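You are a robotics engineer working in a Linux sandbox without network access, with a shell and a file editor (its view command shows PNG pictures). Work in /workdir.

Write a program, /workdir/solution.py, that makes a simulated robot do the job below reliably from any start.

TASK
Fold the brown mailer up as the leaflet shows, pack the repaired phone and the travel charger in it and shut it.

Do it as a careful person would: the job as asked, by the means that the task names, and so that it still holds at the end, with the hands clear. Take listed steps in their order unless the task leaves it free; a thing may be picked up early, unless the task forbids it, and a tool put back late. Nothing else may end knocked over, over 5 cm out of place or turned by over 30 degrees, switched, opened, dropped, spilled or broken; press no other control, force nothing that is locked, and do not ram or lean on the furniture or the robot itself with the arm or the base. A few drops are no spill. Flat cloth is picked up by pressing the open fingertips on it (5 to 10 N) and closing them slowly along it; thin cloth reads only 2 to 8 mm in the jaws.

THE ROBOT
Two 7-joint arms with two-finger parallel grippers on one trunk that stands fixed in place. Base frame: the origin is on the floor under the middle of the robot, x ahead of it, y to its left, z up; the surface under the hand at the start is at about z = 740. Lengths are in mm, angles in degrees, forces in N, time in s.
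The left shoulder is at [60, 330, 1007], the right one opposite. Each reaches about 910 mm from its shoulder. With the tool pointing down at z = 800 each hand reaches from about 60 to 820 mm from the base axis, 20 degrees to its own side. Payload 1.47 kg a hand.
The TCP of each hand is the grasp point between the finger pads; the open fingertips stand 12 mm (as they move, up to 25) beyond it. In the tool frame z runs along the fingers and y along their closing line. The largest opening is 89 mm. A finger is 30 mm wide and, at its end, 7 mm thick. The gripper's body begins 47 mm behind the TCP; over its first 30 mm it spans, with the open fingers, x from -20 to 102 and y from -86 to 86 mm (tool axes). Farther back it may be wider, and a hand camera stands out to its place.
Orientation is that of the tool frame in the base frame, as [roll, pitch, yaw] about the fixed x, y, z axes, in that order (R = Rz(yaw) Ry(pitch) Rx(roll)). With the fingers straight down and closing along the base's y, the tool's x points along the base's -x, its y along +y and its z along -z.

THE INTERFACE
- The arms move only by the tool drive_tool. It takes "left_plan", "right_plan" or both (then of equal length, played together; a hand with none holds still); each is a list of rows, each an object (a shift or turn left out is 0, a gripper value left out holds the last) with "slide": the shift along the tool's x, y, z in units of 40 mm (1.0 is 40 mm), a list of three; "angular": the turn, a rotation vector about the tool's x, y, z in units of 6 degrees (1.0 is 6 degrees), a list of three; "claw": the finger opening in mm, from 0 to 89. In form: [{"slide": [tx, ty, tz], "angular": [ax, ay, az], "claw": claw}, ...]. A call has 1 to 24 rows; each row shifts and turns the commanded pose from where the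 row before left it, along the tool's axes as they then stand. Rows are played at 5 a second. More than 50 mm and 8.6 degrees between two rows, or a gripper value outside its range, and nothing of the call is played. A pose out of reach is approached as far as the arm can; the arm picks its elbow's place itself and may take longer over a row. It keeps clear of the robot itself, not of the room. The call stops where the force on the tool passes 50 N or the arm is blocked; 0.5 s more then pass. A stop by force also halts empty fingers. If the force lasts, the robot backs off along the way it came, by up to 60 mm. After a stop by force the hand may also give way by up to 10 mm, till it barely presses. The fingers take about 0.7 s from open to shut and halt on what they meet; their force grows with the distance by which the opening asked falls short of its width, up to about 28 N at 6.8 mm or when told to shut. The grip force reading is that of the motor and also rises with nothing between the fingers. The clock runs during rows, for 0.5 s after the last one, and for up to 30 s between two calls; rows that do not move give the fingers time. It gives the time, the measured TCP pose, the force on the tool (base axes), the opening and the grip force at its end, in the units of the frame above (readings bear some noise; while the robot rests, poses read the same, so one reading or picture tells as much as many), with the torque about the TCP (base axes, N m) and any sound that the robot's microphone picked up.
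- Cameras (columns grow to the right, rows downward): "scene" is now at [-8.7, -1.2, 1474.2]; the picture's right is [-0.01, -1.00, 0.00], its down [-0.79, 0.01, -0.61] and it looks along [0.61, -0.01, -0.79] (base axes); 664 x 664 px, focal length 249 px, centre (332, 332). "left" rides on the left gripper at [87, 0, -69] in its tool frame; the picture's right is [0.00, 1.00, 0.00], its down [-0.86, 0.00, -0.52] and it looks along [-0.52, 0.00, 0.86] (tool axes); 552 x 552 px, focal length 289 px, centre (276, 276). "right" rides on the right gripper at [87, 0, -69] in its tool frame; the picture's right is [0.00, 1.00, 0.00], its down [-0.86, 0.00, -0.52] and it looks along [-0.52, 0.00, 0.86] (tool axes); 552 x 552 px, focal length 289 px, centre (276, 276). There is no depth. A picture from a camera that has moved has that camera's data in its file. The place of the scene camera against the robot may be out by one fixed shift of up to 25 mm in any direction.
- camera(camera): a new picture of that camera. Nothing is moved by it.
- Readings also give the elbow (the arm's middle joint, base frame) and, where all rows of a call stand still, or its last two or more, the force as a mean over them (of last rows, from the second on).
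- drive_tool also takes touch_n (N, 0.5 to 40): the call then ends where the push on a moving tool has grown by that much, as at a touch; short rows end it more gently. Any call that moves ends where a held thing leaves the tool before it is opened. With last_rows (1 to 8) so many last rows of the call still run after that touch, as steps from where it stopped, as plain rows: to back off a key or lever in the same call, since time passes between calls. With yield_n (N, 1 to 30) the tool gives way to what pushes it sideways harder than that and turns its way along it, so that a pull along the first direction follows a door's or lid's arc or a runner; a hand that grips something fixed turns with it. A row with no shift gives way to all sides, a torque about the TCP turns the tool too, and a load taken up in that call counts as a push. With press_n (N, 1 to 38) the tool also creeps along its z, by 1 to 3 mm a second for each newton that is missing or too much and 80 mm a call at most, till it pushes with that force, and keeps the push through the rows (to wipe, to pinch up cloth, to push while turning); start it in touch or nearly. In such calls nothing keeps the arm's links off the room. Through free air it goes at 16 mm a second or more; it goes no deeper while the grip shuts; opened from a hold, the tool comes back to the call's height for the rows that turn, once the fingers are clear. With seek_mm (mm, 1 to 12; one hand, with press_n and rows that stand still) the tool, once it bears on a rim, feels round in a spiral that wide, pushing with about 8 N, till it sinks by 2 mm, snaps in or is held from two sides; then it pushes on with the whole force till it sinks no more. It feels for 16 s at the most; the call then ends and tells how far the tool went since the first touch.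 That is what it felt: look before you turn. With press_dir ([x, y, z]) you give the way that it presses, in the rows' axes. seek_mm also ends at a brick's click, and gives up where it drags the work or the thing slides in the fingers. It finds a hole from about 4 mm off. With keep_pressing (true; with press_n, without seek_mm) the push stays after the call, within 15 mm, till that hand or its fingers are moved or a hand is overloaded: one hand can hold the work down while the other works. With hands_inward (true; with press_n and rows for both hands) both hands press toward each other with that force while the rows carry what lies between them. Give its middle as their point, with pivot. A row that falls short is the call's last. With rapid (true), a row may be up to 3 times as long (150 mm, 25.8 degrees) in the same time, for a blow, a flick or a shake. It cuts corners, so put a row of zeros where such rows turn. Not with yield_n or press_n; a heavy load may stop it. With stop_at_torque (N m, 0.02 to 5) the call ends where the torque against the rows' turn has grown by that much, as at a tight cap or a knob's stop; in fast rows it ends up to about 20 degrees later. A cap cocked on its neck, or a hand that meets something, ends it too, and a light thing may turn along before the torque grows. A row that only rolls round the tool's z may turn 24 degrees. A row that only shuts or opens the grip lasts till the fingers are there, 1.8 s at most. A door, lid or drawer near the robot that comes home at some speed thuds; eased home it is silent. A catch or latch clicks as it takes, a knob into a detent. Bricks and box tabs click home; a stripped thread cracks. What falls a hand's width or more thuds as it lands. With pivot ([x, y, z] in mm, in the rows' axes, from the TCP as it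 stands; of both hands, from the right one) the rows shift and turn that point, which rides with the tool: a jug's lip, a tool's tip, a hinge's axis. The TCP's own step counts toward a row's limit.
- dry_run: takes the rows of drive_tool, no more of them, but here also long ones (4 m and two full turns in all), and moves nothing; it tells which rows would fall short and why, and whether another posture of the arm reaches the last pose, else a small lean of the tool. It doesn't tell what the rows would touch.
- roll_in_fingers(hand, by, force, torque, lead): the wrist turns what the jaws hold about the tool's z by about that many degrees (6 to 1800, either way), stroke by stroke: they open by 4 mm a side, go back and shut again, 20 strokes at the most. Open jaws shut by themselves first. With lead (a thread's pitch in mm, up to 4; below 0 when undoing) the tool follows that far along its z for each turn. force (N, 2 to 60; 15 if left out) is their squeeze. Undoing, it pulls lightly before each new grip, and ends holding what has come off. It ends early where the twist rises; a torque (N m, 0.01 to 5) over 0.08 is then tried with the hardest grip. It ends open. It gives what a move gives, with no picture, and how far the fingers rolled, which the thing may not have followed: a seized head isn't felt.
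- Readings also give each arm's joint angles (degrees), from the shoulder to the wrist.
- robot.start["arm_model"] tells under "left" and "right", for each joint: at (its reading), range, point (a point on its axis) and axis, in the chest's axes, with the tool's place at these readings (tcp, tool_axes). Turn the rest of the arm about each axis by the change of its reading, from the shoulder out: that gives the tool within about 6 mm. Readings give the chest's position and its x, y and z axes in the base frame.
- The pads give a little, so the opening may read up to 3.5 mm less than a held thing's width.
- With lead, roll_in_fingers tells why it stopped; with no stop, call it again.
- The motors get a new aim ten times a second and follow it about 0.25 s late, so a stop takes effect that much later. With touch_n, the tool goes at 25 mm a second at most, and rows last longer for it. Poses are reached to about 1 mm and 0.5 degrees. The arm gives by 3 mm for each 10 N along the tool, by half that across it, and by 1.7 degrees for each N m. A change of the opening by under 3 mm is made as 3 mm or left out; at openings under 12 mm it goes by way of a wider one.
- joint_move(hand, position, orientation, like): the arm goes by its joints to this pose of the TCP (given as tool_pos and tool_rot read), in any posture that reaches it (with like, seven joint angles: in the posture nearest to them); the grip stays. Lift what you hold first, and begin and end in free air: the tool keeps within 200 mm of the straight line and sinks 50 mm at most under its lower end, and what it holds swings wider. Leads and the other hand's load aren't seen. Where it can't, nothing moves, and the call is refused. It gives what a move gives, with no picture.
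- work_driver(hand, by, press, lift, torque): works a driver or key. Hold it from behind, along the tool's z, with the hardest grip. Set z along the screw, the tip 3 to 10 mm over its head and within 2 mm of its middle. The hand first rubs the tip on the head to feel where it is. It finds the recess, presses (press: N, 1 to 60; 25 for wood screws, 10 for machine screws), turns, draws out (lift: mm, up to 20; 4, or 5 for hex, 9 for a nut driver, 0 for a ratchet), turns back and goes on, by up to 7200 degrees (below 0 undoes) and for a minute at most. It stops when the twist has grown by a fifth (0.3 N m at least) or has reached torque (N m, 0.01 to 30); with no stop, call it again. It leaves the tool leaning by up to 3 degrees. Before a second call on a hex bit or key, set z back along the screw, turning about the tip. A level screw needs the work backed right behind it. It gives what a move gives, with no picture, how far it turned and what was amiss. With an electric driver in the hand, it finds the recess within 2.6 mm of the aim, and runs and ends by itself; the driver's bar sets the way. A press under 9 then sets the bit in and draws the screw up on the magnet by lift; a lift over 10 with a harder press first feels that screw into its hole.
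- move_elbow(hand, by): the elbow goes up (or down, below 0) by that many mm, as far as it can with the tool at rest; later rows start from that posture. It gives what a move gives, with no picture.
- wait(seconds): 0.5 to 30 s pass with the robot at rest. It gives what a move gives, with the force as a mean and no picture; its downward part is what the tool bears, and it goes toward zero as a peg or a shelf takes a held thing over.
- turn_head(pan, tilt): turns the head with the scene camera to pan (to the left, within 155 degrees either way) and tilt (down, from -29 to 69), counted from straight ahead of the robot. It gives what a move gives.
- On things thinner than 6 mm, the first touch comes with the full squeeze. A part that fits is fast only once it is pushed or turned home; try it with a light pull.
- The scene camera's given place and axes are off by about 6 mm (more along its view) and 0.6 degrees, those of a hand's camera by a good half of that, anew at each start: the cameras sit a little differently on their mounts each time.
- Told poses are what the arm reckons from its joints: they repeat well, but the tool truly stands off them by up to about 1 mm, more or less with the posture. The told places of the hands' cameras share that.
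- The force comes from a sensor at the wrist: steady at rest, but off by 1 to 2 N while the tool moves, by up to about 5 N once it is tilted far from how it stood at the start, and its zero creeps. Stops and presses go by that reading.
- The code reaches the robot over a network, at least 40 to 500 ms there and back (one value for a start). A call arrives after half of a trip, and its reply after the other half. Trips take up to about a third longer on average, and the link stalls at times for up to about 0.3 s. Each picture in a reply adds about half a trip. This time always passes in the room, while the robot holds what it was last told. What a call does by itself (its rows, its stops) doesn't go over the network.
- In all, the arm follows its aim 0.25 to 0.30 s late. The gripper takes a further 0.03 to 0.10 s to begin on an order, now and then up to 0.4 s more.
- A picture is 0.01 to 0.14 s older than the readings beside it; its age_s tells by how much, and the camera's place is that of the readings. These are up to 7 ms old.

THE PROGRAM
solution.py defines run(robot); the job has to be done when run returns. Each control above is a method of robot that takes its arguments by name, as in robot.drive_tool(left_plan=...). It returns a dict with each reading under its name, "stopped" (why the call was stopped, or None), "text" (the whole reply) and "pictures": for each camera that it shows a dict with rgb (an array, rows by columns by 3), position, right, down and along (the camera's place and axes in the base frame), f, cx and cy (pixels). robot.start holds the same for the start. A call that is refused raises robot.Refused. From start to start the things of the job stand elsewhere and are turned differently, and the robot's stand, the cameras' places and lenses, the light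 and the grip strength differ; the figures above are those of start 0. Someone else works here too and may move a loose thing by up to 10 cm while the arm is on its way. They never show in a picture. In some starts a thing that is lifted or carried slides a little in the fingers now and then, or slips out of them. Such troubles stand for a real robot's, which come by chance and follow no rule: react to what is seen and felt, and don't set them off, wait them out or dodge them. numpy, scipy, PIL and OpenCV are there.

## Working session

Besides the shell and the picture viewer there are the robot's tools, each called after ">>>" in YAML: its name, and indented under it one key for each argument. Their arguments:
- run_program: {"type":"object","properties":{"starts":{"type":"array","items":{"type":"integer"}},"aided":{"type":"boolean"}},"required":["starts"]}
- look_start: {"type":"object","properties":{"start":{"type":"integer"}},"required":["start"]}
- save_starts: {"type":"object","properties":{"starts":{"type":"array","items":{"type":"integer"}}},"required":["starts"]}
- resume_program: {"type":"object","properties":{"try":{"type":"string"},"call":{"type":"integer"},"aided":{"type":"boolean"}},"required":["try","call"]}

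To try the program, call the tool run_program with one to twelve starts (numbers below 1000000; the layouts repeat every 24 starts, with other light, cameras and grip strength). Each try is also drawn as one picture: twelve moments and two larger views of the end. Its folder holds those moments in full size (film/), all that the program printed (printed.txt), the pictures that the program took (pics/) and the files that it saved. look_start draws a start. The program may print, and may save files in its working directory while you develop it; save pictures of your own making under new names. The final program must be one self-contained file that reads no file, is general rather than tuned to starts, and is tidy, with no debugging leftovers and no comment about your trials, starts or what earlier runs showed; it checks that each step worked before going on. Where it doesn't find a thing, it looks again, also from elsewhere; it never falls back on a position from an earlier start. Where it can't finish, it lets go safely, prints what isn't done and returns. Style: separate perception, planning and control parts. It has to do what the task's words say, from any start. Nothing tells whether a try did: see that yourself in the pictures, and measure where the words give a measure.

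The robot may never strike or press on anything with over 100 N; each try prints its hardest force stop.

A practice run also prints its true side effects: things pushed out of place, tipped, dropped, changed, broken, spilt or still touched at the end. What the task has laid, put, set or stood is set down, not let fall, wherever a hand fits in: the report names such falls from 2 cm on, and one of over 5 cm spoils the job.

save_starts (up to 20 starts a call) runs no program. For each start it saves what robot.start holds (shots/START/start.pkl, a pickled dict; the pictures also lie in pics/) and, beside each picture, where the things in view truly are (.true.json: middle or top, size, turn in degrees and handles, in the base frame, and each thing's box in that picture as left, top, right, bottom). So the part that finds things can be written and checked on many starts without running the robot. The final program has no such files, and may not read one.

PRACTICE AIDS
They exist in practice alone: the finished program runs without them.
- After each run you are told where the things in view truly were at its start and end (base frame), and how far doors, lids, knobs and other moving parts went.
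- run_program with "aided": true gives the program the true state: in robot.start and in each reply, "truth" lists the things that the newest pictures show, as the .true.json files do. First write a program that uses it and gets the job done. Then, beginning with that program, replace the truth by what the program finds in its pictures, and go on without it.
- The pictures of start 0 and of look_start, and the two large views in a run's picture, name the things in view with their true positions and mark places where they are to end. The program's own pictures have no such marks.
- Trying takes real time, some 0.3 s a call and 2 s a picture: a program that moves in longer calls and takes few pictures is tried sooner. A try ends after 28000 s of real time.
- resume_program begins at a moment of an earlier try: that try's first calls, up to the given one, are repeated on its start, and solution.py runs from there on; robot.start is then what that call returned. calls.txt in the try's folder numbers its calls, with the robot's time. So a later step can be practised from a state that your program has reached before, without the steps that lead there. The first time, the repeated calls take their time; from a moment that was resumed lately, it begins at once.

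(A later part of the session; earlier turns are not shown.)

```bash
cd /workdir; cat src/p3_plan.py; cat src/p4_control.py
```

```text
# ======================================================================== planning
# Plans for the mailer are for the right hand, in the mailer's frame; the left hand takes them mirrored.

class Aim(namedtuple('Aim', 'point axes width pad', defaults=(0, 0))):
    """A pose of the hand, given by its fingertips: their middle (pad 0) or the edge of one pad (1 or -1)."""

    def moved(self, x=0, y=0, z=0):
        return self._replace(point=self.point + vec(x, y, z))

    def drawn_back(self, distance):
        return self._replace(point=self.point - self.axes[:, 2] * distance)

    def aside(self, y=-20, z=150):
        """The same attitude at the place beside the mailer where the arm is free to change its posture."""
        return self._replace(point=vec(245, y, z))


def fingertip(width, pad):
    return vec(0, pad * width / 2, finger_reach(width))


def tool(toward, lean, camera):
    """Axes of a hand that leans from upright toward an azimuth, with its camera on the given side."""
    z = -rot(heading(toward + 90), lean) @ UP
    camera = vec(*camera)
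    x = unit(camera - z * (camera @ z))
    return np.stack([x, np.cross(z, x), z], 1)


OUTWARD, INWARD, FORWARD, REARWARD = (1, 0, 0), (-1, 0, 0), (0, -1, 0), (0, 1, 0)


def arc(hinge, radius, angle, outward):
    return vec(*hinge) + radius * (np.cos(np.radians(angle)) * vec(*outward) + np.sin(np.radians(angle)) * UP)


def against(folds, name, spot, axes, gap=0):
    """The aim at which the shut fingers just touch a panel's outer face, near a spot of the flat blank."""
    panel_axes, origin = panel_poses(folds)[name]
    point = origin + panel_axes @ vec(*spot, 0)
    fingers = (point + SHUT_FINGERS @ axes.T - origin) @ panel_axes
    depth = fingers[within(fingers, PANELS[name].outline), 2].max()
    return Aim(point - panel_axes[:, 2] * (depth + CARD / 2 + gap), axes)


WALLS_UP = {'front': 84, 'back': 84}
TRAY = {'front': 89, 'back': 89}
LOOK_LOW = Aim(vec(120, -40, 190), tool(0, 15, FORWARD), WIDE)
LOOK_HIGH = Aim(vec(130, -10, 270), tool(0, 15, FORWARD), WIDE)
HOLD_BACK = Aim(vec(10, 90, CARD), tool(90, 26, REARWARD), WIDE)
HOLD_FRONT_OF_BASE = Aim(vec(20, -22, CARD), tool(-90, 15, FORWARD), WIDE)
HOLD_BACK_OF_BASE = Aim(vec(50, 12, CARD), tool(0, 0, FORWARD), WIDE)
HOLD_FLAP = Aim(vec(195, 0, CARD), tool(0, 20, OUTWARD), WIDE)
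HOLD_BASE = Aim(vec(40, -3, CARD), tool(0, 20, OUTWARD))
HOLD_RIM = Aim(vec(94.5, -5, 70), tool(0, 85, FORWARD))
PINCH_FRONT = Aim(vec(40, -56.5, 28), tool(0, 15, OUTWARD), 50)


def front_edge(x):
    """One open finger just outside the flat front wall's edge."""
    return Aim(vec(x, -117, 0), tool(-90, 6, OUTWARD), 50, 1)


def under_lid(angle):
    """Raising the back wall from under the far end of the lid."""
    return Aim(arc((62, 56.5, CARD / 2), 190, angle, REARWARD),
               tool(8, ramp(angle, (5, 140), (60, 45)), (0, ramp(angle, (5, 50), (-0.3, 0)), 1)))


def on_front(angle):
    axes = rot('x', ramp(angle, (35, 70, 110), (12, 10, 0))) @ tool(0, 5, heading(8))
    return against({'front': angle}, 'front', (66, -105), axes)


def on_ear(wall, angle, gap=0):
    if wall == 'back':
        axes = tool(ramp(angle, (30, 130), (0, -20)), ramp(angle, (60, 140), (48, 35)),
                    (ramp(angle, (30, 130), (0.15, -0.15)), -1, 0))
    else:
        axes = tool(0, 30, (0.15, -1, 0))
    name = f'right {wall} ear'
    return against({**WALLS_UP, name: angle}, name, (133, 82 if wall == 'back' else -82), axes, gap)


def on_lid_corner(back, lid, x=70):
    """Holding the lid's lower corner from the side, for these angles of the back wall and the lid."""
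    return Aim(arc((x, 56.5, CARD / 2), 82, back, REARWARD), rot('x', back + lid - 90) @ tool(0, 86, UP), 56)


def under_flap(angle):
    axes = tool(0, ramp(angle, (20, 90), (48, 28)), FORWARD) @ rot('z', ramp(angle, (30, 80), (25, 0)))
    spot = ramp(angle, (25, 90), (208, 202)), ramp(angle, (15, 80), (-30, -10))
    return against({'right outer': angle, 'right top': ramp(angle, (20, 90), (4, 10))}, 'right inner', spot, axes)


def rolling():
    """The inner finger takes the flap over and down into the tray, while the outer one backs the wall."""
    return [Aim(vec(x, -10, z), tool(0, lean, FORWARD), width, 1) for x, z, lean, width in (
        (88, 98, 26, 0), (76, 91, 24, 20), (66, 80, 22, 42), (62, 71, 20, 48), (61, 63, 18, 48), (60, 52, 10, 47),
        (60, 40, 3, 46), (61, 30, 0, 44))]


def squeezing():
    """The fingers close on the rolled wall, down by its tabs."""
    return [Aim(vec(x, -10, z), tool(0, 0, FORWARD), width, 1) for x, z, width in (
        (66, 20, 36), (72, 12, 29), (77, 10, 24), (81, 10, 20), (85, 11, 16), (89, 12, 12), (91.5, 13, 8))]


def on_wing(angle, gap=0):
    lid = ramp(angle, (0, 15, 70, 110, 150), (3, 9, 5, 1, -3))
    axes = tool(ramp(angle, (0, 150), (10, -10)), 70, FORWARD)
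    return against({**TRAY, 'lid': lid, 'right wing': angle}, 'right wing', (128, 178), axes, gap)


LID_CREASE = vec(0, 57, 62.2)
LID_LENGTH = 109.8


def on_tuck(lid, tuck):
    """Holding the tuck flap by its faces; both angles are from upright, toward the front."""
    crease = LID_CREASE + rot('x', lid) @ UP * LID_LENGTH
    return Aim(crease + rot('x', tuck) @ vec(10, 0, 24), rot('x', tuck) @ tool(0, 12, INWARD))


def shutting(lid):
    """The rear finger brings the lid down, while the front one bends the tuck flap in behind the front wall."""
    along = ramp(lid, (-45, 0, 32, 42, 54), (92, 88, 95, 95, 74))
    lean = ramp(lid, (-45, 0, 32, 42, 54, 70, 90), (-15, -8, -4, 0, 12, 24, 20))
    axes = rot('x', lean) @ tool(0, 0, INWARD)
    end = LID_CREASE + rot('x', lid) @ vec(10, CARD / 2, LID_LENGTH)
    down = axes[:, 2] if lid < lean else -rot('x', lid) @ UP
    return Aim(end + down * (LID_LENGTH - along), axes, ramp(lid, (33, 42, 71, 77), (WIDE, 38, 38, 66)), 1)


# ======================================================================== control

GIVE = 0.55  # mm that the arm gives for each newton


class Slipped(Trouble):
    """What the hand carried has left it."""


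class Link:
    """The line to the robot, with its latest readings."""

    def __init__(self, robot):
        self.robot, self.readings, self.clicks = robot, robot.start, 0

    def call(self, name, **arguments):
        try:
            reply = getattr(self.robot, name)(**arguments)
        except self.robot.Refused as refusal:
            raise Trouble(f'{name} was refused: {refusal}') from None
        if 'left_tool_pos' in reply:
            self.readings = reply
        self.clicks += sum(line.count('click') for line in reply['text'].splitlines() if 'heard' in line)
        return reply

    def wait(self, seconds):
        self.call('wait', seconds=seconds)

    def picture(self, camera):
        return self.call('camera', camera=camera)['pictures'][camera]


class Hand:
    """One hand. Aims, shifts and forces are in its present frame."""

    def __init__(self, link, name):
        self.link, self.name, self.frame = link, name, WORLD
        self.arm = Arm(link.robot.start, name)
        self.width, self.zero, self.command = self.opening(), np.zeros(3), self.pose()

    def reading(self, name):
        return np.array(self.link.readings[f'{self.name}_{name}'])

    def pose(self):
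        return self.reading('tool_pos'), Rotation.from_euler('xyz', self.reading('tool_rot'), degrees=True).as_matrix()

    def opening(self):
        return float(self.reading('grip_width'))

    def force(self):
        """The force that the work puts on the tool."""
        return (self.reading('contact_force') - self.zero) @ self.frame.axes

    def place(self, pad=0, commanded=False):
        """Where the hand is, or is told to be, as an aim."""
        tcp, axes = self.frame.pose_in(*(self.command if commanded else self.pose()))
        width = self.width if commanded else self.opening()
        return Aim(tcp + axes @ fingertip(width, pad), axes, self.width, pad)

    def settle(self):
        """In free air: takes the present pose as the commanded one and the present force as none."""
        self.command, self.zero = self.pose(), self.reading('contact_force')

    def resync(self, loaded=True):
        """Works out the commanded pose after a call that ended by itself."""
        (tcp, axes), load = self.pose(), self.reading('contact_force') - self.zero
        self.command = tcp - (GIVE * load if loaded and np.linalg.norm(load) > 2.5 else 0), axes

    def target(self, aim):
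        return self.frame.pose_out(aim.point - aim.axes @ fingertip(aim.width, aim.pad), aim.axes)

    def row(self, tcp, axes, width):
        """The row that leads toward a pose; the commanded pose follows it."""
        here, now = self.command
        slide, turn = (tcp - here) @ now, turn_between(now, axes)
        slide *= min(1, 49 / (np.linalg.norm(slide) + 1e-9))
        turn *= min(1, (23 if np.abs(turn[:2]).max() < 1e-3 else 8.5) / (np.linalg.norm(turn) + 1e-9))
        row = {'slide': (slide / 40).tolist(), 'angular': (turn / 6).tolist()}
        if width != self.width:
            row['claw'] = self.width = float(width)
        self.command = here + now @ slide, now @ Rotation.from_rotvec(np.radians(turn)).as_matrix()
        return row

    def go(self, aims, step=40, turn=8, touch=None, carrying=False):
        """Moves through the aims, in rows of at most step and turn. True if a touch ended the move."""
        stops, (here, now) = [], self.command
        for aim in aims:
            tcp, axes = self.target(aim)
            spin = turn_between(now, axes)
            count = int(np.ceil(max(np.linalg.norm(tcp - here) / step, np.linalg.norm(spin) / turn, 1)))
            stops += [(here + (tcp - here) * part, now @ Rotation.from_rotvec(np.radians(spin * part)).as_matrix(),
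                       aim.width) for part in np.arange(1, count + 1) / count]
            here, now = tcp, axes
        for _ in range(40):
            if not stops:
                return False
            plan = {f'{self.name}_plan': [self.row(*stop) for stop in stops[:24]]}
            reply = self.link.call('drive_tool', **plan, **({'touch_n': touch} if touch else {}))
            stopped = reply['stopped']
            if stopped and 'left the tool' in stopped:
                self.resync(loaded=False)
                if carrying:
                    raise Slipped('the load slipped from the fingers')
                stops = stops[max(0, int(re.search(r'row (\d+)|$', stopped).group(1) or 1) - 1):]
            elif stopped or 'out of reach' in reply['text']:
                self.resync(loaded='now the measured' not in (stopped or ''))
                if touch and stopped and 'as was asked' in stopped:
                    return True
                raise Trouble(f'the {self.name} hand was stopped: {stopped or "a pose is out of reach"}')
            else:
                stops = stops[24:]
        raise Trouble(f'the {self.name} hand does not get on')

    def shift(self, offset, **how):
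        aim = self.place(commanded=True)
        return self.go([aim.moved(*offset)], **how)

    def grip(self, width):
        """Sets the opening with the TCP at rest, and gives the opening reached."""
        self.link.call('drive_tool', **{f'{self.name}_plan': [{'claw': float(width)}]})
        self.width = width
        return self.opening()

    def push(self, force, rounds=3, tolerance=2):
        """Shifts the hand till it pushes with this force."""
        for _ in range(rounds):
            missing = vec(*force) + self.force()
            if np.abs(missing).max() < tolerance:
                break
            self.shift(missing * 0.5, step=6)

    def keep_pressing(self, force):
        down = -self.command[1][2]
        self.link.call('drive_tool', **{f'{self.name}_plan': [{}] * 2}, press_n=force, keep_pressing=True,
                       press_dir=down.tolist())
        self.resync()

    def enter(self, aims, swings=(0, 20, 40)):
        """Goes by the joints to the first aim, in a posture that suits all of them."""
        poses = [self.target(aim) for aim in aims]
        if aims[0].width != self.width:
            self.grip(aims[0].width)
        tcp, axes = poses[0]
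        for _, joints in self.arm.postures(poses, swings):
            try:
                reply = self.link.call('joint_move', hand=self.name, position=tcp.tolist(), like=joints.tolist(),
                                       orientation=Rotation.from_matrix(axes).as_euler('xyz', degrees=True).tolist())
            except Trouble:
                continue
            self.settle()
            if not reply['stopped']:
                return
        raise Trouble(f'the {self.name} arm does not get into a posture for its next move')
```

```bash
cd /workdir; cat dev/steps.py dev/steps2.py
```

```text
from lib1 import *
L,Rt='left','right'
def pol(c,r,a,u):
    """point at radius r, angle a from direction u toward +z, about c"""
    t=np.radians(a); return V(*c)+r*np.cos(t)*V(*u)+r*np.sin(t)*V(0,0,1)
def az(u): return np.degrees(np.arctan2(u[1],u[0]))
def drag2(b,o2,yaw2,pl=(-195,0,0),pr=(195,0,0)):
    P={L:V(*pl),Rt:V(*pr)}; Rw=toolR(0)
    for h in P:
        b.claw(h,0); b.jgo(h,P[h]+V(0,0,80),b.B.T@Rw); b.go(h,P[h]+V(0,0,12),b.B.T@Rw); b.tare(h)
    b.path({h:b.conv(h,[(P[h]+V(0,0,-2),b.B.T@Rw)]) for h in P},step=5)
    o1,y1=b.o,az(b.B[:,0]); ps={h:[] for h in P}
    for t in np.linspace(0,1,8):
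        b.o,b.B=o1+(V(*o2,740)-o1)*t,rot('z',y1+(yaw2-y1)*t)
        for h in P: ps[h]+=b.conv(h,[(P[h]+V(0,0,-2),b.B.T@Rw)])
    b.call('drive_tool',left_plan=[{}]*4,right_plan=[{}]*4,press_n=14); b.show('pressed')
    b.path(ps,step=8,press_n=14); b.show('dragged')
    b.path({h:[(b.pose(h)[0]+V(0,0,80),b.pose(h)[1],None)] for h in P}); b.show('up',''); b.cam('scene'); b.setframe()
    for h in P: b.sync(h,False)
def flift(b,h,edge,u,r,amax,cam,pre=12,w=50,lean=6,dwell=0):
    """friction lift of the edge point (outward direction u) about a hinge r behind it"""
    u=V(*u); e=V(*edge); R=toolR(cam,az(u),lean); sd=1 if R[:,1]@u>0 else -1
    b.go(h,e+u*8+V(0,0,40),R,w,sd); b.go(h,e+u*8+V(0,0,10),R,None,sd); b.sync(h,False); b.tare(h)
    b.go(h,e+u*7+V(0,0,-5),R,None,sd,touch_n=2,step=2)
    b.shift(h,-u*9+V(0,0,-.5),step=5)
    b.push(h,-u*pre+V(0,0,-2),5,1.5); b.show('preload',h[0],sd)
    p=b.where(h,sd,True); r=r-pre*.55; c=p-u*r
    n=int(np.ceil(r*np.radians(amax)/7))
    b.seq(h,[(pol(c,r,a,u),R) for a in np.linspace(0,amax,n+1)[1:]]+[(pol(c,r,amax,u),R)]*dwell,sd); b.show('lifted',h[0],sd)
    b.seq(h,[(pol(c,r+22,amax,u),R),(pol(c,r+22,amax,u)+u*40,R)],sd); b.show('off',''); b.sync(h,False)
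def invert(b):
    RL=toolR(90,90,20); b.claw(L,89)
    b.jgo(L,(0,92,100),RL); b.hold(L,(5,90,0),RL,89,(0,-7,-34)); b.setframe(); b.show('hold','l')
    b.jgo(Rt,(30,-135,80),toolR(0,-90,6))
    flift(b,Rt,(30,-117,0),(0,-1,0),173.5,62,0,pre=10,dwell=5)
    b.go(Rt,(60,-170,150),toolR(0,-90,6))
    b.lift(L,80); b.show('released','')
def front(b):
    RL=toolR(90,90,10)
    b.go(L,(-30,25,70),RL); b.hold(L,(-30,25,0),RL,89,(0,-7,-34),above=40); b.show('hold','l'); b.setframe()
    flift(b,Rt,(40,-117,0),(0,-1,0),60.5,55,0,pre=12,dwell=5)

def front2(b):
    c=(55,-56.5,1.35); u=(0,-1,0); T=lambda l: toolR(0,-55,l)
    b.seq(Rt,[((55,-140,60),T(28),0),((55,-128,12),T(28))])
    b.seq(Rt,[(pol(c,45,a,u),T(28)) for a in range(14,125,10)],step=10); b.show('124')
    b.go(Rt,pol(c,45,132,u),T(28),step=3); b.show('132')
    b.go(Rt,pol(c,45,138,u),T(28),step=3); b.show('138')
    b.call('wait',seconds=12)
    b.seq(Rt,[(pol(c,45,a,u),T(28)) for a in range(130,49,-10)]+[((75,-110,120),T(28))],step=10); b.show('rest')
def back(b):
    b.lift(L,30); b.setframe()
    RL=toolR(90,90,0)
    b.hold(L,(-30,-5,0),RL,89,(0,0,-20)); b.show('hold','l'); b.setframe()
    back1(b)
def backpt(a):
    I=lambda *v: np.interp(a,(10,50,75,100,140),v)
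    return pol((I(112,108,95,70,60),56.5,1.35),I(132,132,125,112,105),a,(0,1,0)), toolR(I(-60,-45,-35,-35,-35),I(30,45,55,55,55),I(45,45,42,35,20))
def back1(b):
    p,T=backpt(10)
    b.seq(Rt,[((190,0,150),toolR(-45,0,35)),(p+V(55,10,70),T),(p+V(45,10,0),T),(p,T)]); b.show('under')
    for a0 in (10,30,50,70):
        b.seq(Rt,[backpt(a) for a in range(a0,a0+21,5)],step=12); b.show(f'a{a0+20}','r')
    b.call('wait',seconds=3)
    b.seq(Rt,[backpt(a) for a in range(90,29,-10)]); b.show('back','')
def back2(b):
    b.lift(L,90); b.setframe(); RL=toolR(180,180,20)
    b.go(L,(-150,-5,100),toolR(135,180,10))
    b.hold(L,(-195,0,0),RL,89,(0,0,-25),above=60); b.show('hold','l'); b.setframe()
    for a0 in (30,90,110):
        b.seq(Rt,[backpt(a) for a in range(a0,{30:91,90:111,110:131}[a0],5)],step=15); b.show(f'a{a0}+','r')
    b.go(Rt,*backpt(135),step=5); b.show('135','r')
    b.go(Rt,*backpt(139),step=5); b.show('139','r')
    b.call('wait',seconds=12); b.show('held','r')
    b.seq(Rt,[backpt(a) for a in range(130,59,-10)],step=20); b.shift(Rt,(100,0,50)); b.show('rest','')
def ear(b,h,sx,sy):
    """sx=+1 right, sy=+1 back"""
    c=V(sx*95,sy*58.5,24); r=40
    def pt(e,r=r):
        t=np.radians(e); return c+r*V(sx*np.cos(t),-sy*np.sin(t),0)
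    def T(e):
        la=np.interp(e,(0,60,140),(0,0,-12 if sy>0 else 0))*sy; ln=np.interp(e,(0,90,140),(50,45,30)) if sy>0 else np.interp(e,(0,90,140),(25,20,10))
        a=la if sx>0 else 180-la
        return toolR(a-sx*90 if sy>0 else a+sx*90,a,ln)
    p=pt(-30)+V(0,sy*4,0)
    b.seq(h,[(p+V(sx*50,0,90),T(0),0),(p+V(sx*40,0,10),T(0)),(p,T(0))]); b.show('at ear',h[0])
    for e0,e1 in ((-20,40),(40,90),(90,120)):
        b.seq(h,[(pt(e),T(e)) for e in range(e0,e1+1,10)],step=10); b.show(f'e{e1}',h[0])
    b.go(h,pt(132),T(132),step=4); b.show('e132',h[0])
    b.call('wait',seconds=12)
    b.seq(h,[(pt(e),T(e)) for e in range(120,49,-10)]+[(pt(50)+V(sx*50,0,10),T(50)),(pt(50)+V(sx*60,0,90),T(50))],step=15); b.show('rest','')
from steps import *
from plan import *
def place(b,o=(435,0),yaw=-90):
    for i in range(4):
        y=az(b.B[:,0])
        if np.hypot(*(b.o[:2]-o))<12 and abs(y-yaw)<3: break
        drag2(b,b.o[:2]+(V(*o)-b.o[:2])*1.15,y+(yaw-y)*1.15)
        print('  box',b.o,az(b.B[:,0]))
def hands(sx): return (Rt,L) if sx>0 else (L,Rt)
def holdat(b,h,p,R,w,F,z=120):
    p=V(*p); sx=1 if h==Rt else -1; d=-R[:,2]/-R[2,2]
    if b.F(h)[2]>6: b.lift(h,5)
    b.shift(h,b.B.T@-b.cmd[h][1][:,2]*70 if b.where(h)[2]<60 else (0,0,0)); b.out(h); b.claw(h,w)
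    way=[(V(sx*230,-20,130),R),(p+d*z,R),(p+d*30,R),(p,R)]
    b.enter(h,way,psis=(0,20,40)); b.seq(h,way[1:3]); b.hold(h,p+V(0,0,3),R,w,F,above=15); b.show('hold',h[0]); b.setframe()
def back_1(b):
    holdat(b,L,(-20,-22,0),toolR(-90,-90,15),89,(0,0,-20))
    p,T=backpt(7); way=[(p+V(50,5,80),T),(p+V(45,5,15),T),(p,T)]
    b.enter(Rt,way+[backpt(a) for a in range(10,146,15)]); b.seq(Rt,way[1:])
    b.seq(Rt,[backpt(a) for a in range(10,106,5)],step=18); b.show('a105','r')
    b.call('wait',seconds=3)
    b.seq(Rt,[backpt(a) for a in range(100,29,-10)]); b.show('back','')
def back_2(b):
    holdat(b,L,(-195,0,0),toolR(180,180,20),89,(0,0,-25))
    for a0,a1 in ((30,100),(100,130),(130,135),(135,140)):
        b.seq(Rt,[backpt(a) for a in range(a0+5,a1+1,5)],step=18); b.show(f'a{a1}','r')
    b.call('wait',seconds=12); b.show('held','r')
    b.seq(Rt,[backpt(a) for a in range(130,59,-10)]); b.shift(Rt,(130,0,0)); b.out(Rt); b.show('rest','')
def frontwall(b):
    holdat(b,L,(-43,12,0),toolR(-90),89,(0,-7,-34))
    P=lambda a,gap=0: frontpt(a,gap)[:2]; R=toolR(0,-90,6)
    b.enter(Rt,[(V(200,-60,130),R),(V(45,-125,0),R)]+[P(a) for a in (36,70,110,140)]); b.go(Rt,(45,-110,100),R)
    flift(b,Rt,(45,-117,0),(0,-1,0),60.5,88,0,pre=12,dwell=5)
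    b.push(L,(0,0,-25))
    p,R=P(36)
    b.seq(Rt,[(p+V(0,-25,60),R,0),(p+V(0,-18,0),R),(p,R)]); b.show('under','r')
    for a0,a1 in ((35,60),(60,120),(120,130),(130,140)):
        b.seq(Rt,[P(a) for a in range(a0+5,a1+1,5)],step=10); b.show(f'a{a1}','r')
    b.call('wait',seconds=12)
    p,R=P(70); b.seq(Rt,[P(a) for a in range(130,69,-10)]+[(p+V(0,-10,70),R)],step=15); b.show('rest')
def holdbase(b,sx,F=(0,0,-25)):
    h=hands(sx)[1]; (p,R),=mirror([(V(-40,-3,0),aim(sph(180,20),V(-1,0,0)))],sx)
    holdat(b,h,p,R,0,V(*F)*V(sx,1,1))
def ears(b,sx):
    h=hands(sx)[0]
    if b.F(h)[2]>6: b.lift(h,5)
    if b.where(h)[2]<60: b.shift(h,b.B.T@-b.cmd[h][1][:,2]*80)
    b.out(h); b.claw(h,0)
    for sy in (1,-1):
        P=lambda e,gap=0: earpt(sy,e,gap)[:2]; p,R=P(0,10)
        up=(p+V(70,0,80),R)
        if sy>0: b.enter(h,mirror([(V(240,0,130),R),up]+[earpt(y,e)[:2] for y in (1,-1) for e in (0,70,140)],sx),psis=(0,))
        b.seq(h,mirror([up,(p+V(35,0,10),R),(p,R)],sx))
        for e0,e1 in ((0,140),(148,148)):
            b.seq(h,mirror([P(e) for e in range(e0,e1+1,10)],sx),step=10); b.show(f'e{e1}',h[0])
        b.call('wait',seconds=12)
        p,R=P(70)
        b.seq(h,mirror([P(e) for e in range(130,69,-10)]+[(p+V(40,0,15),R),(p+V(70,0,70),R)],sx),step=20); b.show('rest','')

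def flift2(b,h,edge,u,r,amax,cam,pre=12,w=50,lean=6):
    u=V(*u); e=V(*edge); R=toolR(cam,az(u),lean); sd=1 if R[:,1]@u>0 else -1
    b.seq(h,[(e+u*8+V(0,0,40),R,w),(e+u*8+V(0,0,10),R)],sd); b.sync(h,False); b.tare(h)
    b.go(h,e+u*7+V(0,0,-5),R,None,sd,touch_n=2,step=2)
    b.shift(h,-u*8+V(0,0,-1),step=5)
    b.push(h,-u*pre+V(0,0,-3),5,1.2); b.show('preload',h[0],sd)
    p=b.where(h,sd,True); r=r-pre*.55; c=p-u*r; a1=np.degrees(12/r)
    b.seq(h,[(pol(c,r,a,u),R) for a in np.linspace(0,a1,4)[1:]],sd); b.show('begun',h[0],sd)
    n=int(np.ceil(r*np.radians(amax-a1)/7))
    b.seq(h,[(pol(c,r,a,u),R) for a in np.linspace(a1,amax,n+1)[1:]],sd); b.show('lifted',h[0],sd)
    b.call('wait',seconds=2)
    b.seq(h,[(pol(c,r+22,amax,u),R),(pol(c,r+22,amax,u)+u*40,R)],sd); b.show('off',''); b.sync(h,False)
def clear_hand(b,h):
    if b.F(h)[2]>6: b.lift(h,5)
    if b.where(h)[2]<60: b.shift(h,b.B.T@-b.cmd[h][1][:,2]*80)
    b.out(h)
def frontpush(b):
    P=lambda a,gap=0: frontpt(a,gap)[:2]
    b.push(L,(0,0,-25)); p,R=P(36)
    b.seq(Rt,[(p+V(0,-25,60),R,0),(p+V(0,-18,0),R),(p,R)]); b.show('under','r')
    for a0,a1 in ((35,60),(60,120),(120,130),(130,140),(140,145)):
        b.seq(Rt,[P(a) for a in range(a0+5,a1+1,5)],step=10); b.show(f'a{a1}','r')
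    b.call('wait',seconds=12)
    p,R=P(70); b.seq(Rt,[P(a) for a in range(130,69,-10)]+[(p+V(0,-10,70),R)],step=15); b.show('rest')
def sidelift(b,sx):
    h=hands(sx)[0]; clear_hand(b,h); b.claw(h,50)
    way=mirror([(V(240,0,130),sideR(6)),(V(210,0,0),sideR(6))]+[raisept(a) for a in (25,60,90)]+ROLL[::2]+[(V(92,0,30),sideR(0))],sx)
    b.enter(h,[a[:2] for a in way],psis=(60,))
    flift2(b,h,(sx*226.3,-3,0),(sx,0,0),128,60,-90,pre=8)
def roll(b,sx):
    h=hands(sx)[0]; sd=SD*sx; p,R,_=raisept(22)
    b.seq(h,mirror([(p+V(45,0,80),R,0),(p+V(25,0,0),R),(p,R)],sx),sd); b.show('under',h[0],sd)
    for a0,a1 in ((20,60),(60,90)):
        b.seq(h,mirror([raisept(a) for a in range(a0+5,a1+1,5)],sx),sd,step=12); b.show(f'a{a1}',h[0],sd)
    for i,a in enumerate(mirror(ROLL,sx)):
        b.seq(h,[a],sd,step=6); b.show(f'roll{i}',h[0],sd)
    for w in (32,22,14,8,0):
        b.seq(h,mirror([(V(min(101-w,96-w/2),0,30),sideR(0),w)],sx),sd); b.show(f'w{w} {b.r[h+"_grip_width"]}',h[0],sd)
    b.cam(h); b.cam('scene')
    b.claw(h,30); b.show('open',h[0],sd); b.shift(h,(0,0,70)); b.show('up','')
```

```bash
cd /workdir; cat dev/steps3.py dev/steps4.py; cat solution.py
```

```text
from steps2 import *
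def pinchfront(b,sx):
    h=hands(sx)[1]; clear_hand(b,h); b.claw(h,50)
    R=aim(sph(180,15),V(-1,0,0)); p=V(-40,-60,28)
    way=mirror([(V(-230,-40,130),R),(p+V(-25,0,95),R),(p+V(-10,0,45),R),(p,R),(p+V(0,3.5,0),R,20)],sx)
    b.enter(h,[a[:2] for a in way],psis=(0,20,40)); b.seq(h,way[1:]); b.show('around',h[0])
    b.claw(h,0); b.show(f'pinched {b.r[h+"_grip_width"]}',h[0])
    b.push(h,(0,0,-10)); b.show('pressed',h[0]); b.cam('scene'); b.setframe()
def underpt(a,gap=0):
    A={**E4,'ROW':a,'RWT':I(a,(20,90),(4,10))}; R=sideR(I(a,(20,90),(48,28)))
    return touch(A,'RIW',(166.1+I(a,(25,90),(42,36)),I(a,(15,80),(-38,0))),R,0,SD,gap),R,0
def side(b,sx):
    h,g=hands(sx); sd=SD*sx; clear_hand(b,h); b.claw(h,0)
    p,R,_=underpt(15)
    way=mirror([(V(270,0,130),R),(p+V(50,0,10),R),(p,R)]+[underpt(a) for a in (60,90)]+ROLL[::2]+[(V(92,0,30),sideR(0))],sx)
    b.enter(h,[a[:2] for a in way],sd,psis=(60,70))
    p0=b.where(g); R0=b.B.T@b.cmd[g][1]
    b.go(g,p0+V(0,0,62),R0,step=15); b.show('lifted',g[0]); b.cam('scene')
    b.seq(h,way[1:3],sd); b.show('under',h[0],sd)
    b.go(g,p0+V(0,0,3),R0,step=10); b.push(g,(0,0,-15)); b.show('lowered',side=0); b.cam('scene')
    for a0,a1 in ((15,30),(30,60),(60,90)):
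        b.seq(h,mirror([underpt(a) for a in range(a0+5,a1+1,5)],sx),sd,step=12); b.show(f'a{a1}',h[0],sd)
    for i,a in enumerate(mirror(ROLL,sx)):
        b.seq(h,[a],sd,step=6); b.show(f'roll{i}',h[0],sd)
    for w in (32,22,14,8,0):
        b.seq(h,mirror([(V(min(101-w,96-w/2),0,30),sideR(0),w)],sx),sd); b.show(f'w{w} {b.r[h+"_grip_width"]}',h[0],sd)
    b.cam(h); b.cam('scene')
    b.claw(h,30); b.show('open',h[0],sd); b.shift(h,(0,0,70)); b.show('up','')
def pressears(b,sx):
    h=hands(sx)[1]; b.claw(h,40); b.shift(h,b.B.T@-b.cmd[h][1][:,2]*80); b.out(h); b.claw(h,89); b.cam('scene'); b.setframe()
    R=aim(sph(180,84),V(0,0,1)); p=V(-80,2,0); Z=lambda z:p+V(0,0,z)
    way=mirror([(V(-230,-10,130),R),(Z(105)+V(-50,0,0),R),(Z(90),R),(Z(70),R)],sx)
    b.enter(h,[a[:2] for a in way],psis=(0,20,40)); b.seq(h,way[1:3]); b.sync(h,False); b.tare(h)
    b.seq(h,way[3:],touch_n=2,step=4); b.show('touch',h[0])
    z=b.where(h)[2]; R=way[0][1]; p=way[3][0]*V(1,1,0)
    b.go(h,Z(z-2),R); b.show('pre',h[0])
    for w,d in ((80,4),(71,6.5),(62,9),(53,11),(46,13)):
        b.go(h,Z(z-d),R,w); b.show(f'w{w}',h[0])
    b.push(h,(0,0,-15)); b.show('pressed',h[0]); b.cam('scene'); b.cam(h); b.setframe()
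def roll2(b,sx):
    h,g=hands(sx); sd=SD*sx
    b.seq(h,mirror([underpt(a) for a in range(45,91,5)],sx),sd,step=12); b.show('a90',h[0],sd)
    for i,a in enumerate(mirror(ROLL,sx)):
        b.seq(h,[a],sd,step=6); b.show(f'roll{i}',h[0],sd)
    for w in (32,22,14,8,0):
        b.seq(h,mirror([(V(min(101-w,96-w/2),0,30),sideR(0),w)],sx),sd); b.show(f'w{w} {b.r[h+"_grip_width"]}',h[0],sd)
    b.cam(h); b.cam('scene')
    b.claw(h,30); b.show('open',h[0],sd); b.shift(h,(0,0,70)); b.show('up','')
def pinchears(b,sx):
    h=hands(sx)[1]; b.claw(h,44); b.shift(h,b.B.T@-b.cmd[h][1][:,2]*80); b.out(h); b.cam('scene'); b.setframe()
    R=aim(sph(-90,15),V(0,-1,0)); p=V(-101,7,26); d=-R[:,2]
    way=mirror([(V(-230,-20,130),R),(p+d*90,R),(p,R),(V(-95,7,26),R,12),(V(-95,3,8),R)],sx)
    b.enter(h,[a[:2] for a in way],psis=(20,40,60,70)); b.seq(h,way[1:3]); b.sync(h,False); b.tare(h); b.show('around',h[0])
    b.seq(h,way[3:4]); b.seq(h,[(*way[3][:2],0)]); b.show(f'pinched {b.r[h+"_grip_width"]}',h[0])
    R=way[0][1]
    for y,z in ((6,21),(5,16),(4,11),(4,7),(4,3)):
        b.go(h,(-95*sx,y,z),R); b.show(f'z{z}',h[0])
        if b.F(h)[2]>22: break
    b.cam('scene'); b.cam(h); b.setframe()
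def lidR(a): return rot('x',a-90)@aim(sph(180,86),V(0,0,1))
def lidpt(a,x=-70): return V(x,56.5+82*np.cos(np.radians(a)),1.35+82*np.sin(np.radians(a)))
def pinchlid(b,sx):
    h=hands(sx)[1]; b.cam('scene'); b.setframe(); a=b.ang('back wall'); l=b.ang('lid')
    way=mirror([(V(-240,20,130),lidR(a),56),(lidpt(a,-170),lidR(a)),(lidpt(a),lidR(a+l)),(lidpt(88),lidR(88+l))],sx)
    b.claw(h,56); b.enter(h,[a[:2] for a in way],psis=(20,40,60,70)); b.seq(h,way[1:3]); b.sync(h,False); b.tare(h); b.show('around',h[0])
    b.claw(h,15); b.claw(h,0); b.show(f'pinched {b.r[h+"_grip_width"]}',h[0])
    b.seq(h,way[3:],step=6,astep=4); b.show('upright',h[0])
    b.push(h,(0,0,-10)); b.show('pressed',h[0]); b.cam('scene'); b.setframe()
ROLL=[(p+V(0,-10,0),R,w) for p,R,w in ROLL]
def underpt(a,gap=0):
    A={**E4,'ROW':a,'RWT':I(a,(20,90),(4,10))}; R=sideR(I(a,(20,90),(48,28)))
    return touch(A,'RIW',(166.1+I(a,(25,90),(42,36)),I(a,(15,80),(-38,-10))),R,0,SD,gap),R,0
def roll2(b,sx):
    h,g=hands(sx); sd=SD*sx
    b.seq(h,mirror([underpt(a) for a in range(45,91,5)],sx),sd,step=12); b.show('a90',h[0],sd)
    for i,a in enumerate(mirror(ROLL,sx)):
        b.seq(h,[a],sd,step=6); b.show(f'roll{i}',h[0],sd)
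        if np.linalg.norm(b.F(h))>9: return
    for w in (32,22,14,8,0):
        b.seq(h,mirror([(V(min(101-w,96-w/2),-10,30),sideR(0),w)],sx),sd); b.show(f'w{w} {b.r[h+"_grip_width"]}',h[0],sd)
    for i in range(3):
        b.shift(h,(0,0,-4),step=2); b.show('down',h[0],sd)
    b.shift(h,(0,0,8))
    b.claw(h,30); b.show('open',h[0],sd); b.shift(h,(0,0,70)); b.show('up','')
TUCKIN=[(V(x,-10,z),sideR(0),w) for x,z,w in ((66,20,36),(72,12,29),(77,10,24),(81,10,20),(85,11,16),(89,12,12),(91.5,13,8))]
def unpinchlid(b,h):
    b.push(h,(0,0,-1),2); b.claw(h,40); b.shift(h,b.B.T@-b.cmd[h][1][:,2]*100); b.out(h)
def side2(b,sx,lift=55):
    h,g=hands(sx); sd=SD*sx; b.claw(h,0)
    p,R,_=underpt(21)
    way=mirror([(V(270,0,130),R),(p+V(50,0,10),R),(p,R)]+[underpt(a) for a in (60,90)]+ROLL[::2]+TUCKIN[-1:],sx)
    b.enter(h,[a[:2] for a in way],sd,psis=(60,70))
    b.push(g,(0,0,0),3); b.cam('scene'); b.setframe()
    p0=b.where(g); R0=b.B.T@b.cmd[g][1]; b.o,b.B=V(470,0,740),rot('z',-90)
    b.go(g,p0+V(0,0,lift),R0,step=15); b.show('lifted',g[0])
    b.seq(h,way[1:3],sd); b.show('under',h[0],sd)
    b.go(g,p0+V(0,0,3),R0,step=10); b.push(g,(0,0,-12)); b.show('lowered',side=0); b.cam('scene'); b.setframe()
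    b.seq(h,mirror([underpt(a) for a in range(25,91,5)],sx),sd,step=12); b.show('a90',h[0],sd)
    b.seq(h,mirror(ROLL,sx),sd,step=6); b.show('rolled',h[0],sd)
    b.seq(h,mirror(TUCKIN,sx),sd,step=3); b.show(f'in {b.r[h+"_grip_width"]}',h[0],sd)
    print('CP',b.n)
def latch1(b,sx):
    h,g=hands(sx); sd=SD*sx
    b.go(h,(sx*92,-10,16),b.B.T@b.cmd[h][1],16,sd); b.push(h,(sx*6,0,0)); b.show('inner only',h[0],sd)
    for i in range(4):
        b.shift(h,(0,0,-3),step=2); b.show('down',h[0],sd)
def underpt(a,gap=0):
    A={**E4,'ROW':a,'RWT':I(a,(20,90),(4,10))}; R=sideR(I(a,(20,90),(48,28)))@rot('z',I(a,(30,80),(25,0)))
    return touch(A,'RIW',(166.1+I(a,(25,90),(42,36)),I(a,(15,80),(-30,-10))),R,0,SD,gap),R,0
def rock(b,sx,lean):
    h=hands(sx)[0]; p,R=b.cmd[h]; t=p+R@V(0,0,tipz(b.r[h+'_grip_width']))
    R2=b.B@mirror([(V(0,0,0),sideR(lean))],sx)[0][1]
    b.path({h:[(t+R2@R.T@(p-t),R2,None)]},astep=2); b.show(f'lean{lean} {b.r[h+"_grip_width"]}',h[0],SD*sx)
def latch2(b,sx):
    h=hands(sx)[0]
    for i in range(6):
        b.shift(h,(0,0,-4),step=2); b.show('down',h[0],SD*sx)
        if 'click' in b.last['text'] or b.F(h)[2]>38: break
    b.push(h,(0,0,5)); b.show('eased',h[0],SD*sx)
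from steps3 import *
BOX={'FW':88,'BW':88,'L':4,**{s+k:v for s in 'LR' for k,v in dict(FE=90,BE=90,OW=90,WT=80,IW=100).items()}}
def wingpt(w,gap=0,L=4):
    A={**BOX,'RLW':w,'L':L+I(w,(0,15,70,110,150),(0,6,2,-2,-6))}; R=aim(sph(I(w,(0,150),(10,-10)),70),V(0,-1,0))
    return touch(A,'RLW',(87+41,178),R,gap=gap),R,A
def leave(b,h,w=30,d=80):
    b.push(h,(0,0,-2),2); b.claw(h,w); b.shift(h,b.B.T@-b.cmd[h][1][:,2]*d); b.sync(h,False); b.out(h)
def wing(b,sx,top=152):
    h=hands(sx)[0]; b.claw(h,0); b.cam('scene'); b.setframe(); P=lambda w,gap=0: wingpt(w,gap)[:2]; p,R=P(0,14)
    way=mirror([(V(240,20,130),R),(p+V(70,12,0),R),(p,R)]+[P(w) for w in range(0,top+1,8)],sx)
    b.enter(h,way[:4]+way[-1:],psis=(0,20,40)); b.seq(h,way[1:3])
    for i,j in ((3,8),(8,15),(15,99)):
        b.seq(h,way[i:j],step=10); b.show('wing',h[0])
    b.call('wait',seconds=12); p,R=P(70)
    b.seq(h,mirror([P(w) for w in range(top-10,69,-10)]+[(p+V(80,0,10),R)],sx),step=15); b.show('rest','')
def hinge(bw=88): return V(0,56.5+60.9*np.cos(np.radians(bw)),1.35+60.9*np.sin(np.radians(bw)))
def tuckpt(phi,psi,r=20):
    K=hinge()+rot('x',phi)@V(0,0,109.8); T=rot('x',psi)
    return K+T@V(10,0,r),T@aim(sph(0,25),V(1,0,0))
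def tuck(b,sx):
    h=hands(sx)[0]; b.claw(h,40); b.cam('scene'); b.setframe(); f0=b.ang('back wall')+b.ang('lid')-90
    p,R=tuckpt(f0,f0,24); d=-R[:,2]
    arc=[tuckpt(f0+(-78-f0)*t,f0+(55-f0)*t,24) for t in np.linspace(0,1,17)]
    way=mirror([(V(230,0,260),R),(p+d*60,R),(p,R)]+arc,sx)
    b.enter(h,way[:3]+way[5::3],psis=(0,20,40,55,70)); b.seq(h,way[1:3]); b.claw(h,14); b.claw(h,0); b.show(f'pinched {b.r[h+"_grip_width"]}',h[0])
    for i,j in ((3,8),(8,14),(14,99)):
        b.seq(h,way[i:j],step=10,astep=5); b.show('tuck',h[0])
    b.call('wait',seconds=12)
    b.seq(h,mirror([tuckpt(-78+31*t,55-23*t,24) for t in np.linspace(0,1,6)],sx),step=10,astep=5); b.show('eased',h[0])
    b.claw(h,30); b.shift(h,b.B.T@-b.cmd[h][1][:,2]*70); b.show('rest',''); b.out(h)
def tuckpt(phi,psi,r=24):
    K=hinge()+rot('x',phi)@V(0,0,109.8); T=rot('x',psi)
    return K+T@V(10,0,r),T@aim(sph(0,12),V(-1,0,0))
def tuck(b,sx,f1=-75,p1=65):
    h=hands(sx)[0]; b.claw(h,44); b.cam('scene'); b.setframe(); f0=b.ang('back wall')+b.ang('lid')-90
    p,R=tuckpt(f0,f0); d=-R[:,2]
    arc=[tuckpt(f0+(f1-f0)*t,f0+(p1-f0)*t) for t in np.linspace(0,1,17)]
    way=mirror([(V(230,0,260),R),(p+d*60,R),(p,R)]+arc,sx)
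    b.enter(h,way[:3]+way[5::3],psis=(40,55,70)); b.seq(h,way[1:3]); b.claw(h,14); b.claw(h,0); b.show(f'pinched {b.r[h+"_grip_width"]}',h[0])
    for i,j in ((3,8),(8,14),(14,17),(17,99)):
        b.seq(h,way[i:j],step=10,astep=5); b.show('tuck',h[0])
    b.call('wait',seconds=12); b.show('held',h[0]); print('CP',b.n)
    b.seq(h,mirror([tuckpt(f1*(1-.4*t),p1*(1-.4*t)) for t in np.linspace(0,1,6)],sx),step=10,astep=5); b.show('eased',h[0])
    b.claw(h,30); b.shift(h,b.B.T@-b.cmd[h][1][:,2]*70); b.show('rest',''); b.out(h,z=220); b.cam('scene'); b.show('rest','')
def closept(a):
    """back finger's pad edge, hand axes and opening with the lid a degrees past upright"""
    K=hinge(89); s=I(a,(-45,0,25,50,62,90),(92,85,75,52,45,42)); psi=I(a,(-45,0,30),(-15,-5,0))
    T=rot('x',a); R=rot('x',psi)@aim(sph(0,0),V(-1,0,0)); p=K+T@V(10,1.35,s)
    apex=K+T@V(0,0,109.8)
    if a<psi: p=apex+T@V(10,1.35,0)+R[:,2]*(109.8-s)
    w=I(a,(38,52,68,74),(89,p[1]-apex[1]+4.5,p[1]-apex[1]+4.5,89))
    return p,R,float(min(w,89))
SDC=1 if closept(30)[1][1,1]>0 else -1
def rimR(): return aim(sph(0,85),V(0,-1,0))
def holdrim(b,sx,F=12):
    h=hands(sx)[0]; b.claw(h,0); R=rimR(); p=V(94.5,-5,70)
    way=mirror([(V(230,-5,130),R),(p+V(10,0,40),R),(p+V(0,0,8),R),(p+V(0,0,-6),R)],sx)
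    b.enter(h,way,psis=(0,20,40)); b.seq(h,way[1:3]); b.sync(h,False); b.tare(h)
    b.seq(h,way[3:],touch_n=2,step=3); b.show('rim',h[0]); b.push(h,(0,0,-F)); b.show('rim',h[0])
def close(b,sx):
    h=hands(sx)[0]; sd=SDC; b.claw(h,89); a0=round(b.ang('back wall')+b.ang('lid')-90)
    p,R,w=closept(a0-5); arc=[closept(a) for a in range(a0-5,91,3)]
    way=mirror([(V(220,p[1],p[2]+40),R),(p+V(0,0,32),R),(p,R)],sx); sd*=sx
    b.enter(h,way+mirror([a[:2] for a in arc[::8]],sx),sd,psis=(20,40,55)); b.seq(h,way[1:],sd)
    last=a0-5
    for a1 in (0,30,45,54,60,66,72,80,86,90):
        b.seq(h,mirror([closept(a) for a in np.linspace(last,a1,int(abs(a1-last)/3)+2)[1:]],sx),sd,step=10); b.show(f'a{a1} w{b.r[h+"_grip_width"]}',h[0],sd); last=a1
        if a1==60: b.cam(h)
    b.cam(h); b.shift(h,(0,0,30),step=5); b.show('off',''); b.call('wait',seconds=5); b.show('off','')
def closept(a):
    K=hinge(90); s=I(a,(-45,0,30,50),(92,85,78,74)); psi=I(a,(-45,0,30,50,70,90),(-15,-5,3,10,24,20))
    T=rot('x',a); R=rot('x',psi)@aim(sph(0,0),V(-1,0,0)); p=K+T@V(10,1.35,s)
    apex=K+T@V(0,0,109.8)
    if a<psi: p=apex+T@V(10,1.35,0)+R[:,2]*(109.8-s)
    t=rot('x',a+I(a,(56,70),(116,110))); u,n=t[:,2],t[:,1]; q=apex+n*1.35; y=rot('x',psi)[:,1]
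    w=((p-q)@n)/(y@n)
    return p,R,float(min(89,I(a,(40,54,71,76),(75,w,w,66))) if a>40 else I(a,(30,40),(89,75)))
def close(b,sx):
    h=hands(sx)[0]; sd=SDC; b.claw(h,89); a0=round(b.ang('back wall')+b.ang('lid')-90)
    p,R,w=closept(a0-5); arc=[closept(a) for a in range(a0-5,91,3)]
    way=mirror([(V(220,p[1],p[2]+40),R),(p+V(0,0,32),R),(p,R)],sx); sd*=sx
    b.enter(h,way+mirror([a[:2] for a in arc[::8]],sx),sd,psis=(20,40,55)); b.seq(h,way[1:],sd)
    last=a0-5
    for a1 in (33,42,48,54,62,71,77,84,90,93,96):
        b.seq(h,mirror([closept(a) for a in np.linspace(last,a1,int(abs(a1-last)/3)+2)[1:]],sx),sd,step=10); b.show(f'a{a1} w{b.r[h+"_grip_width"]}',h[0],sd); last=a1
        if a1==71: b.cam(h)
    b.cam(h); b.shift(h,(0,0,60),step=5); b.show('off',''); b.call('wait',seconds=5); b.show('off','')
def closept(a):
    K=hinge(90); s=I(a,(-45,0,32,42,54),(92,88,95,95,74)); psi=I(a,(-45,0,32,42,54,70,90),(-15,-8,-4,0,12,24,20))
    T=rot('x',a); R=rot('x',psi)@aim(sph(0,0),V(-1,0,0)); p=K+T@V(10,1.35,s)
    apex=K+T@V(0,0,109.8)
    if a<psi: p=apex+T@V(10,1.35,0)+R[:,2]*(109.8-s)
    return p,R,float(I(a,(33,42,71,77),(89,38,38,66)))
import sys; sys.path.insert(0,'/workdir/dev')
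from steps4 import *
def run(robot):
    b=Bot(robot)
    place(b,(435,0 if b.o[1]<80 else 60)); invert(b); back_1(b); back_2(b); frontwall(b)
```

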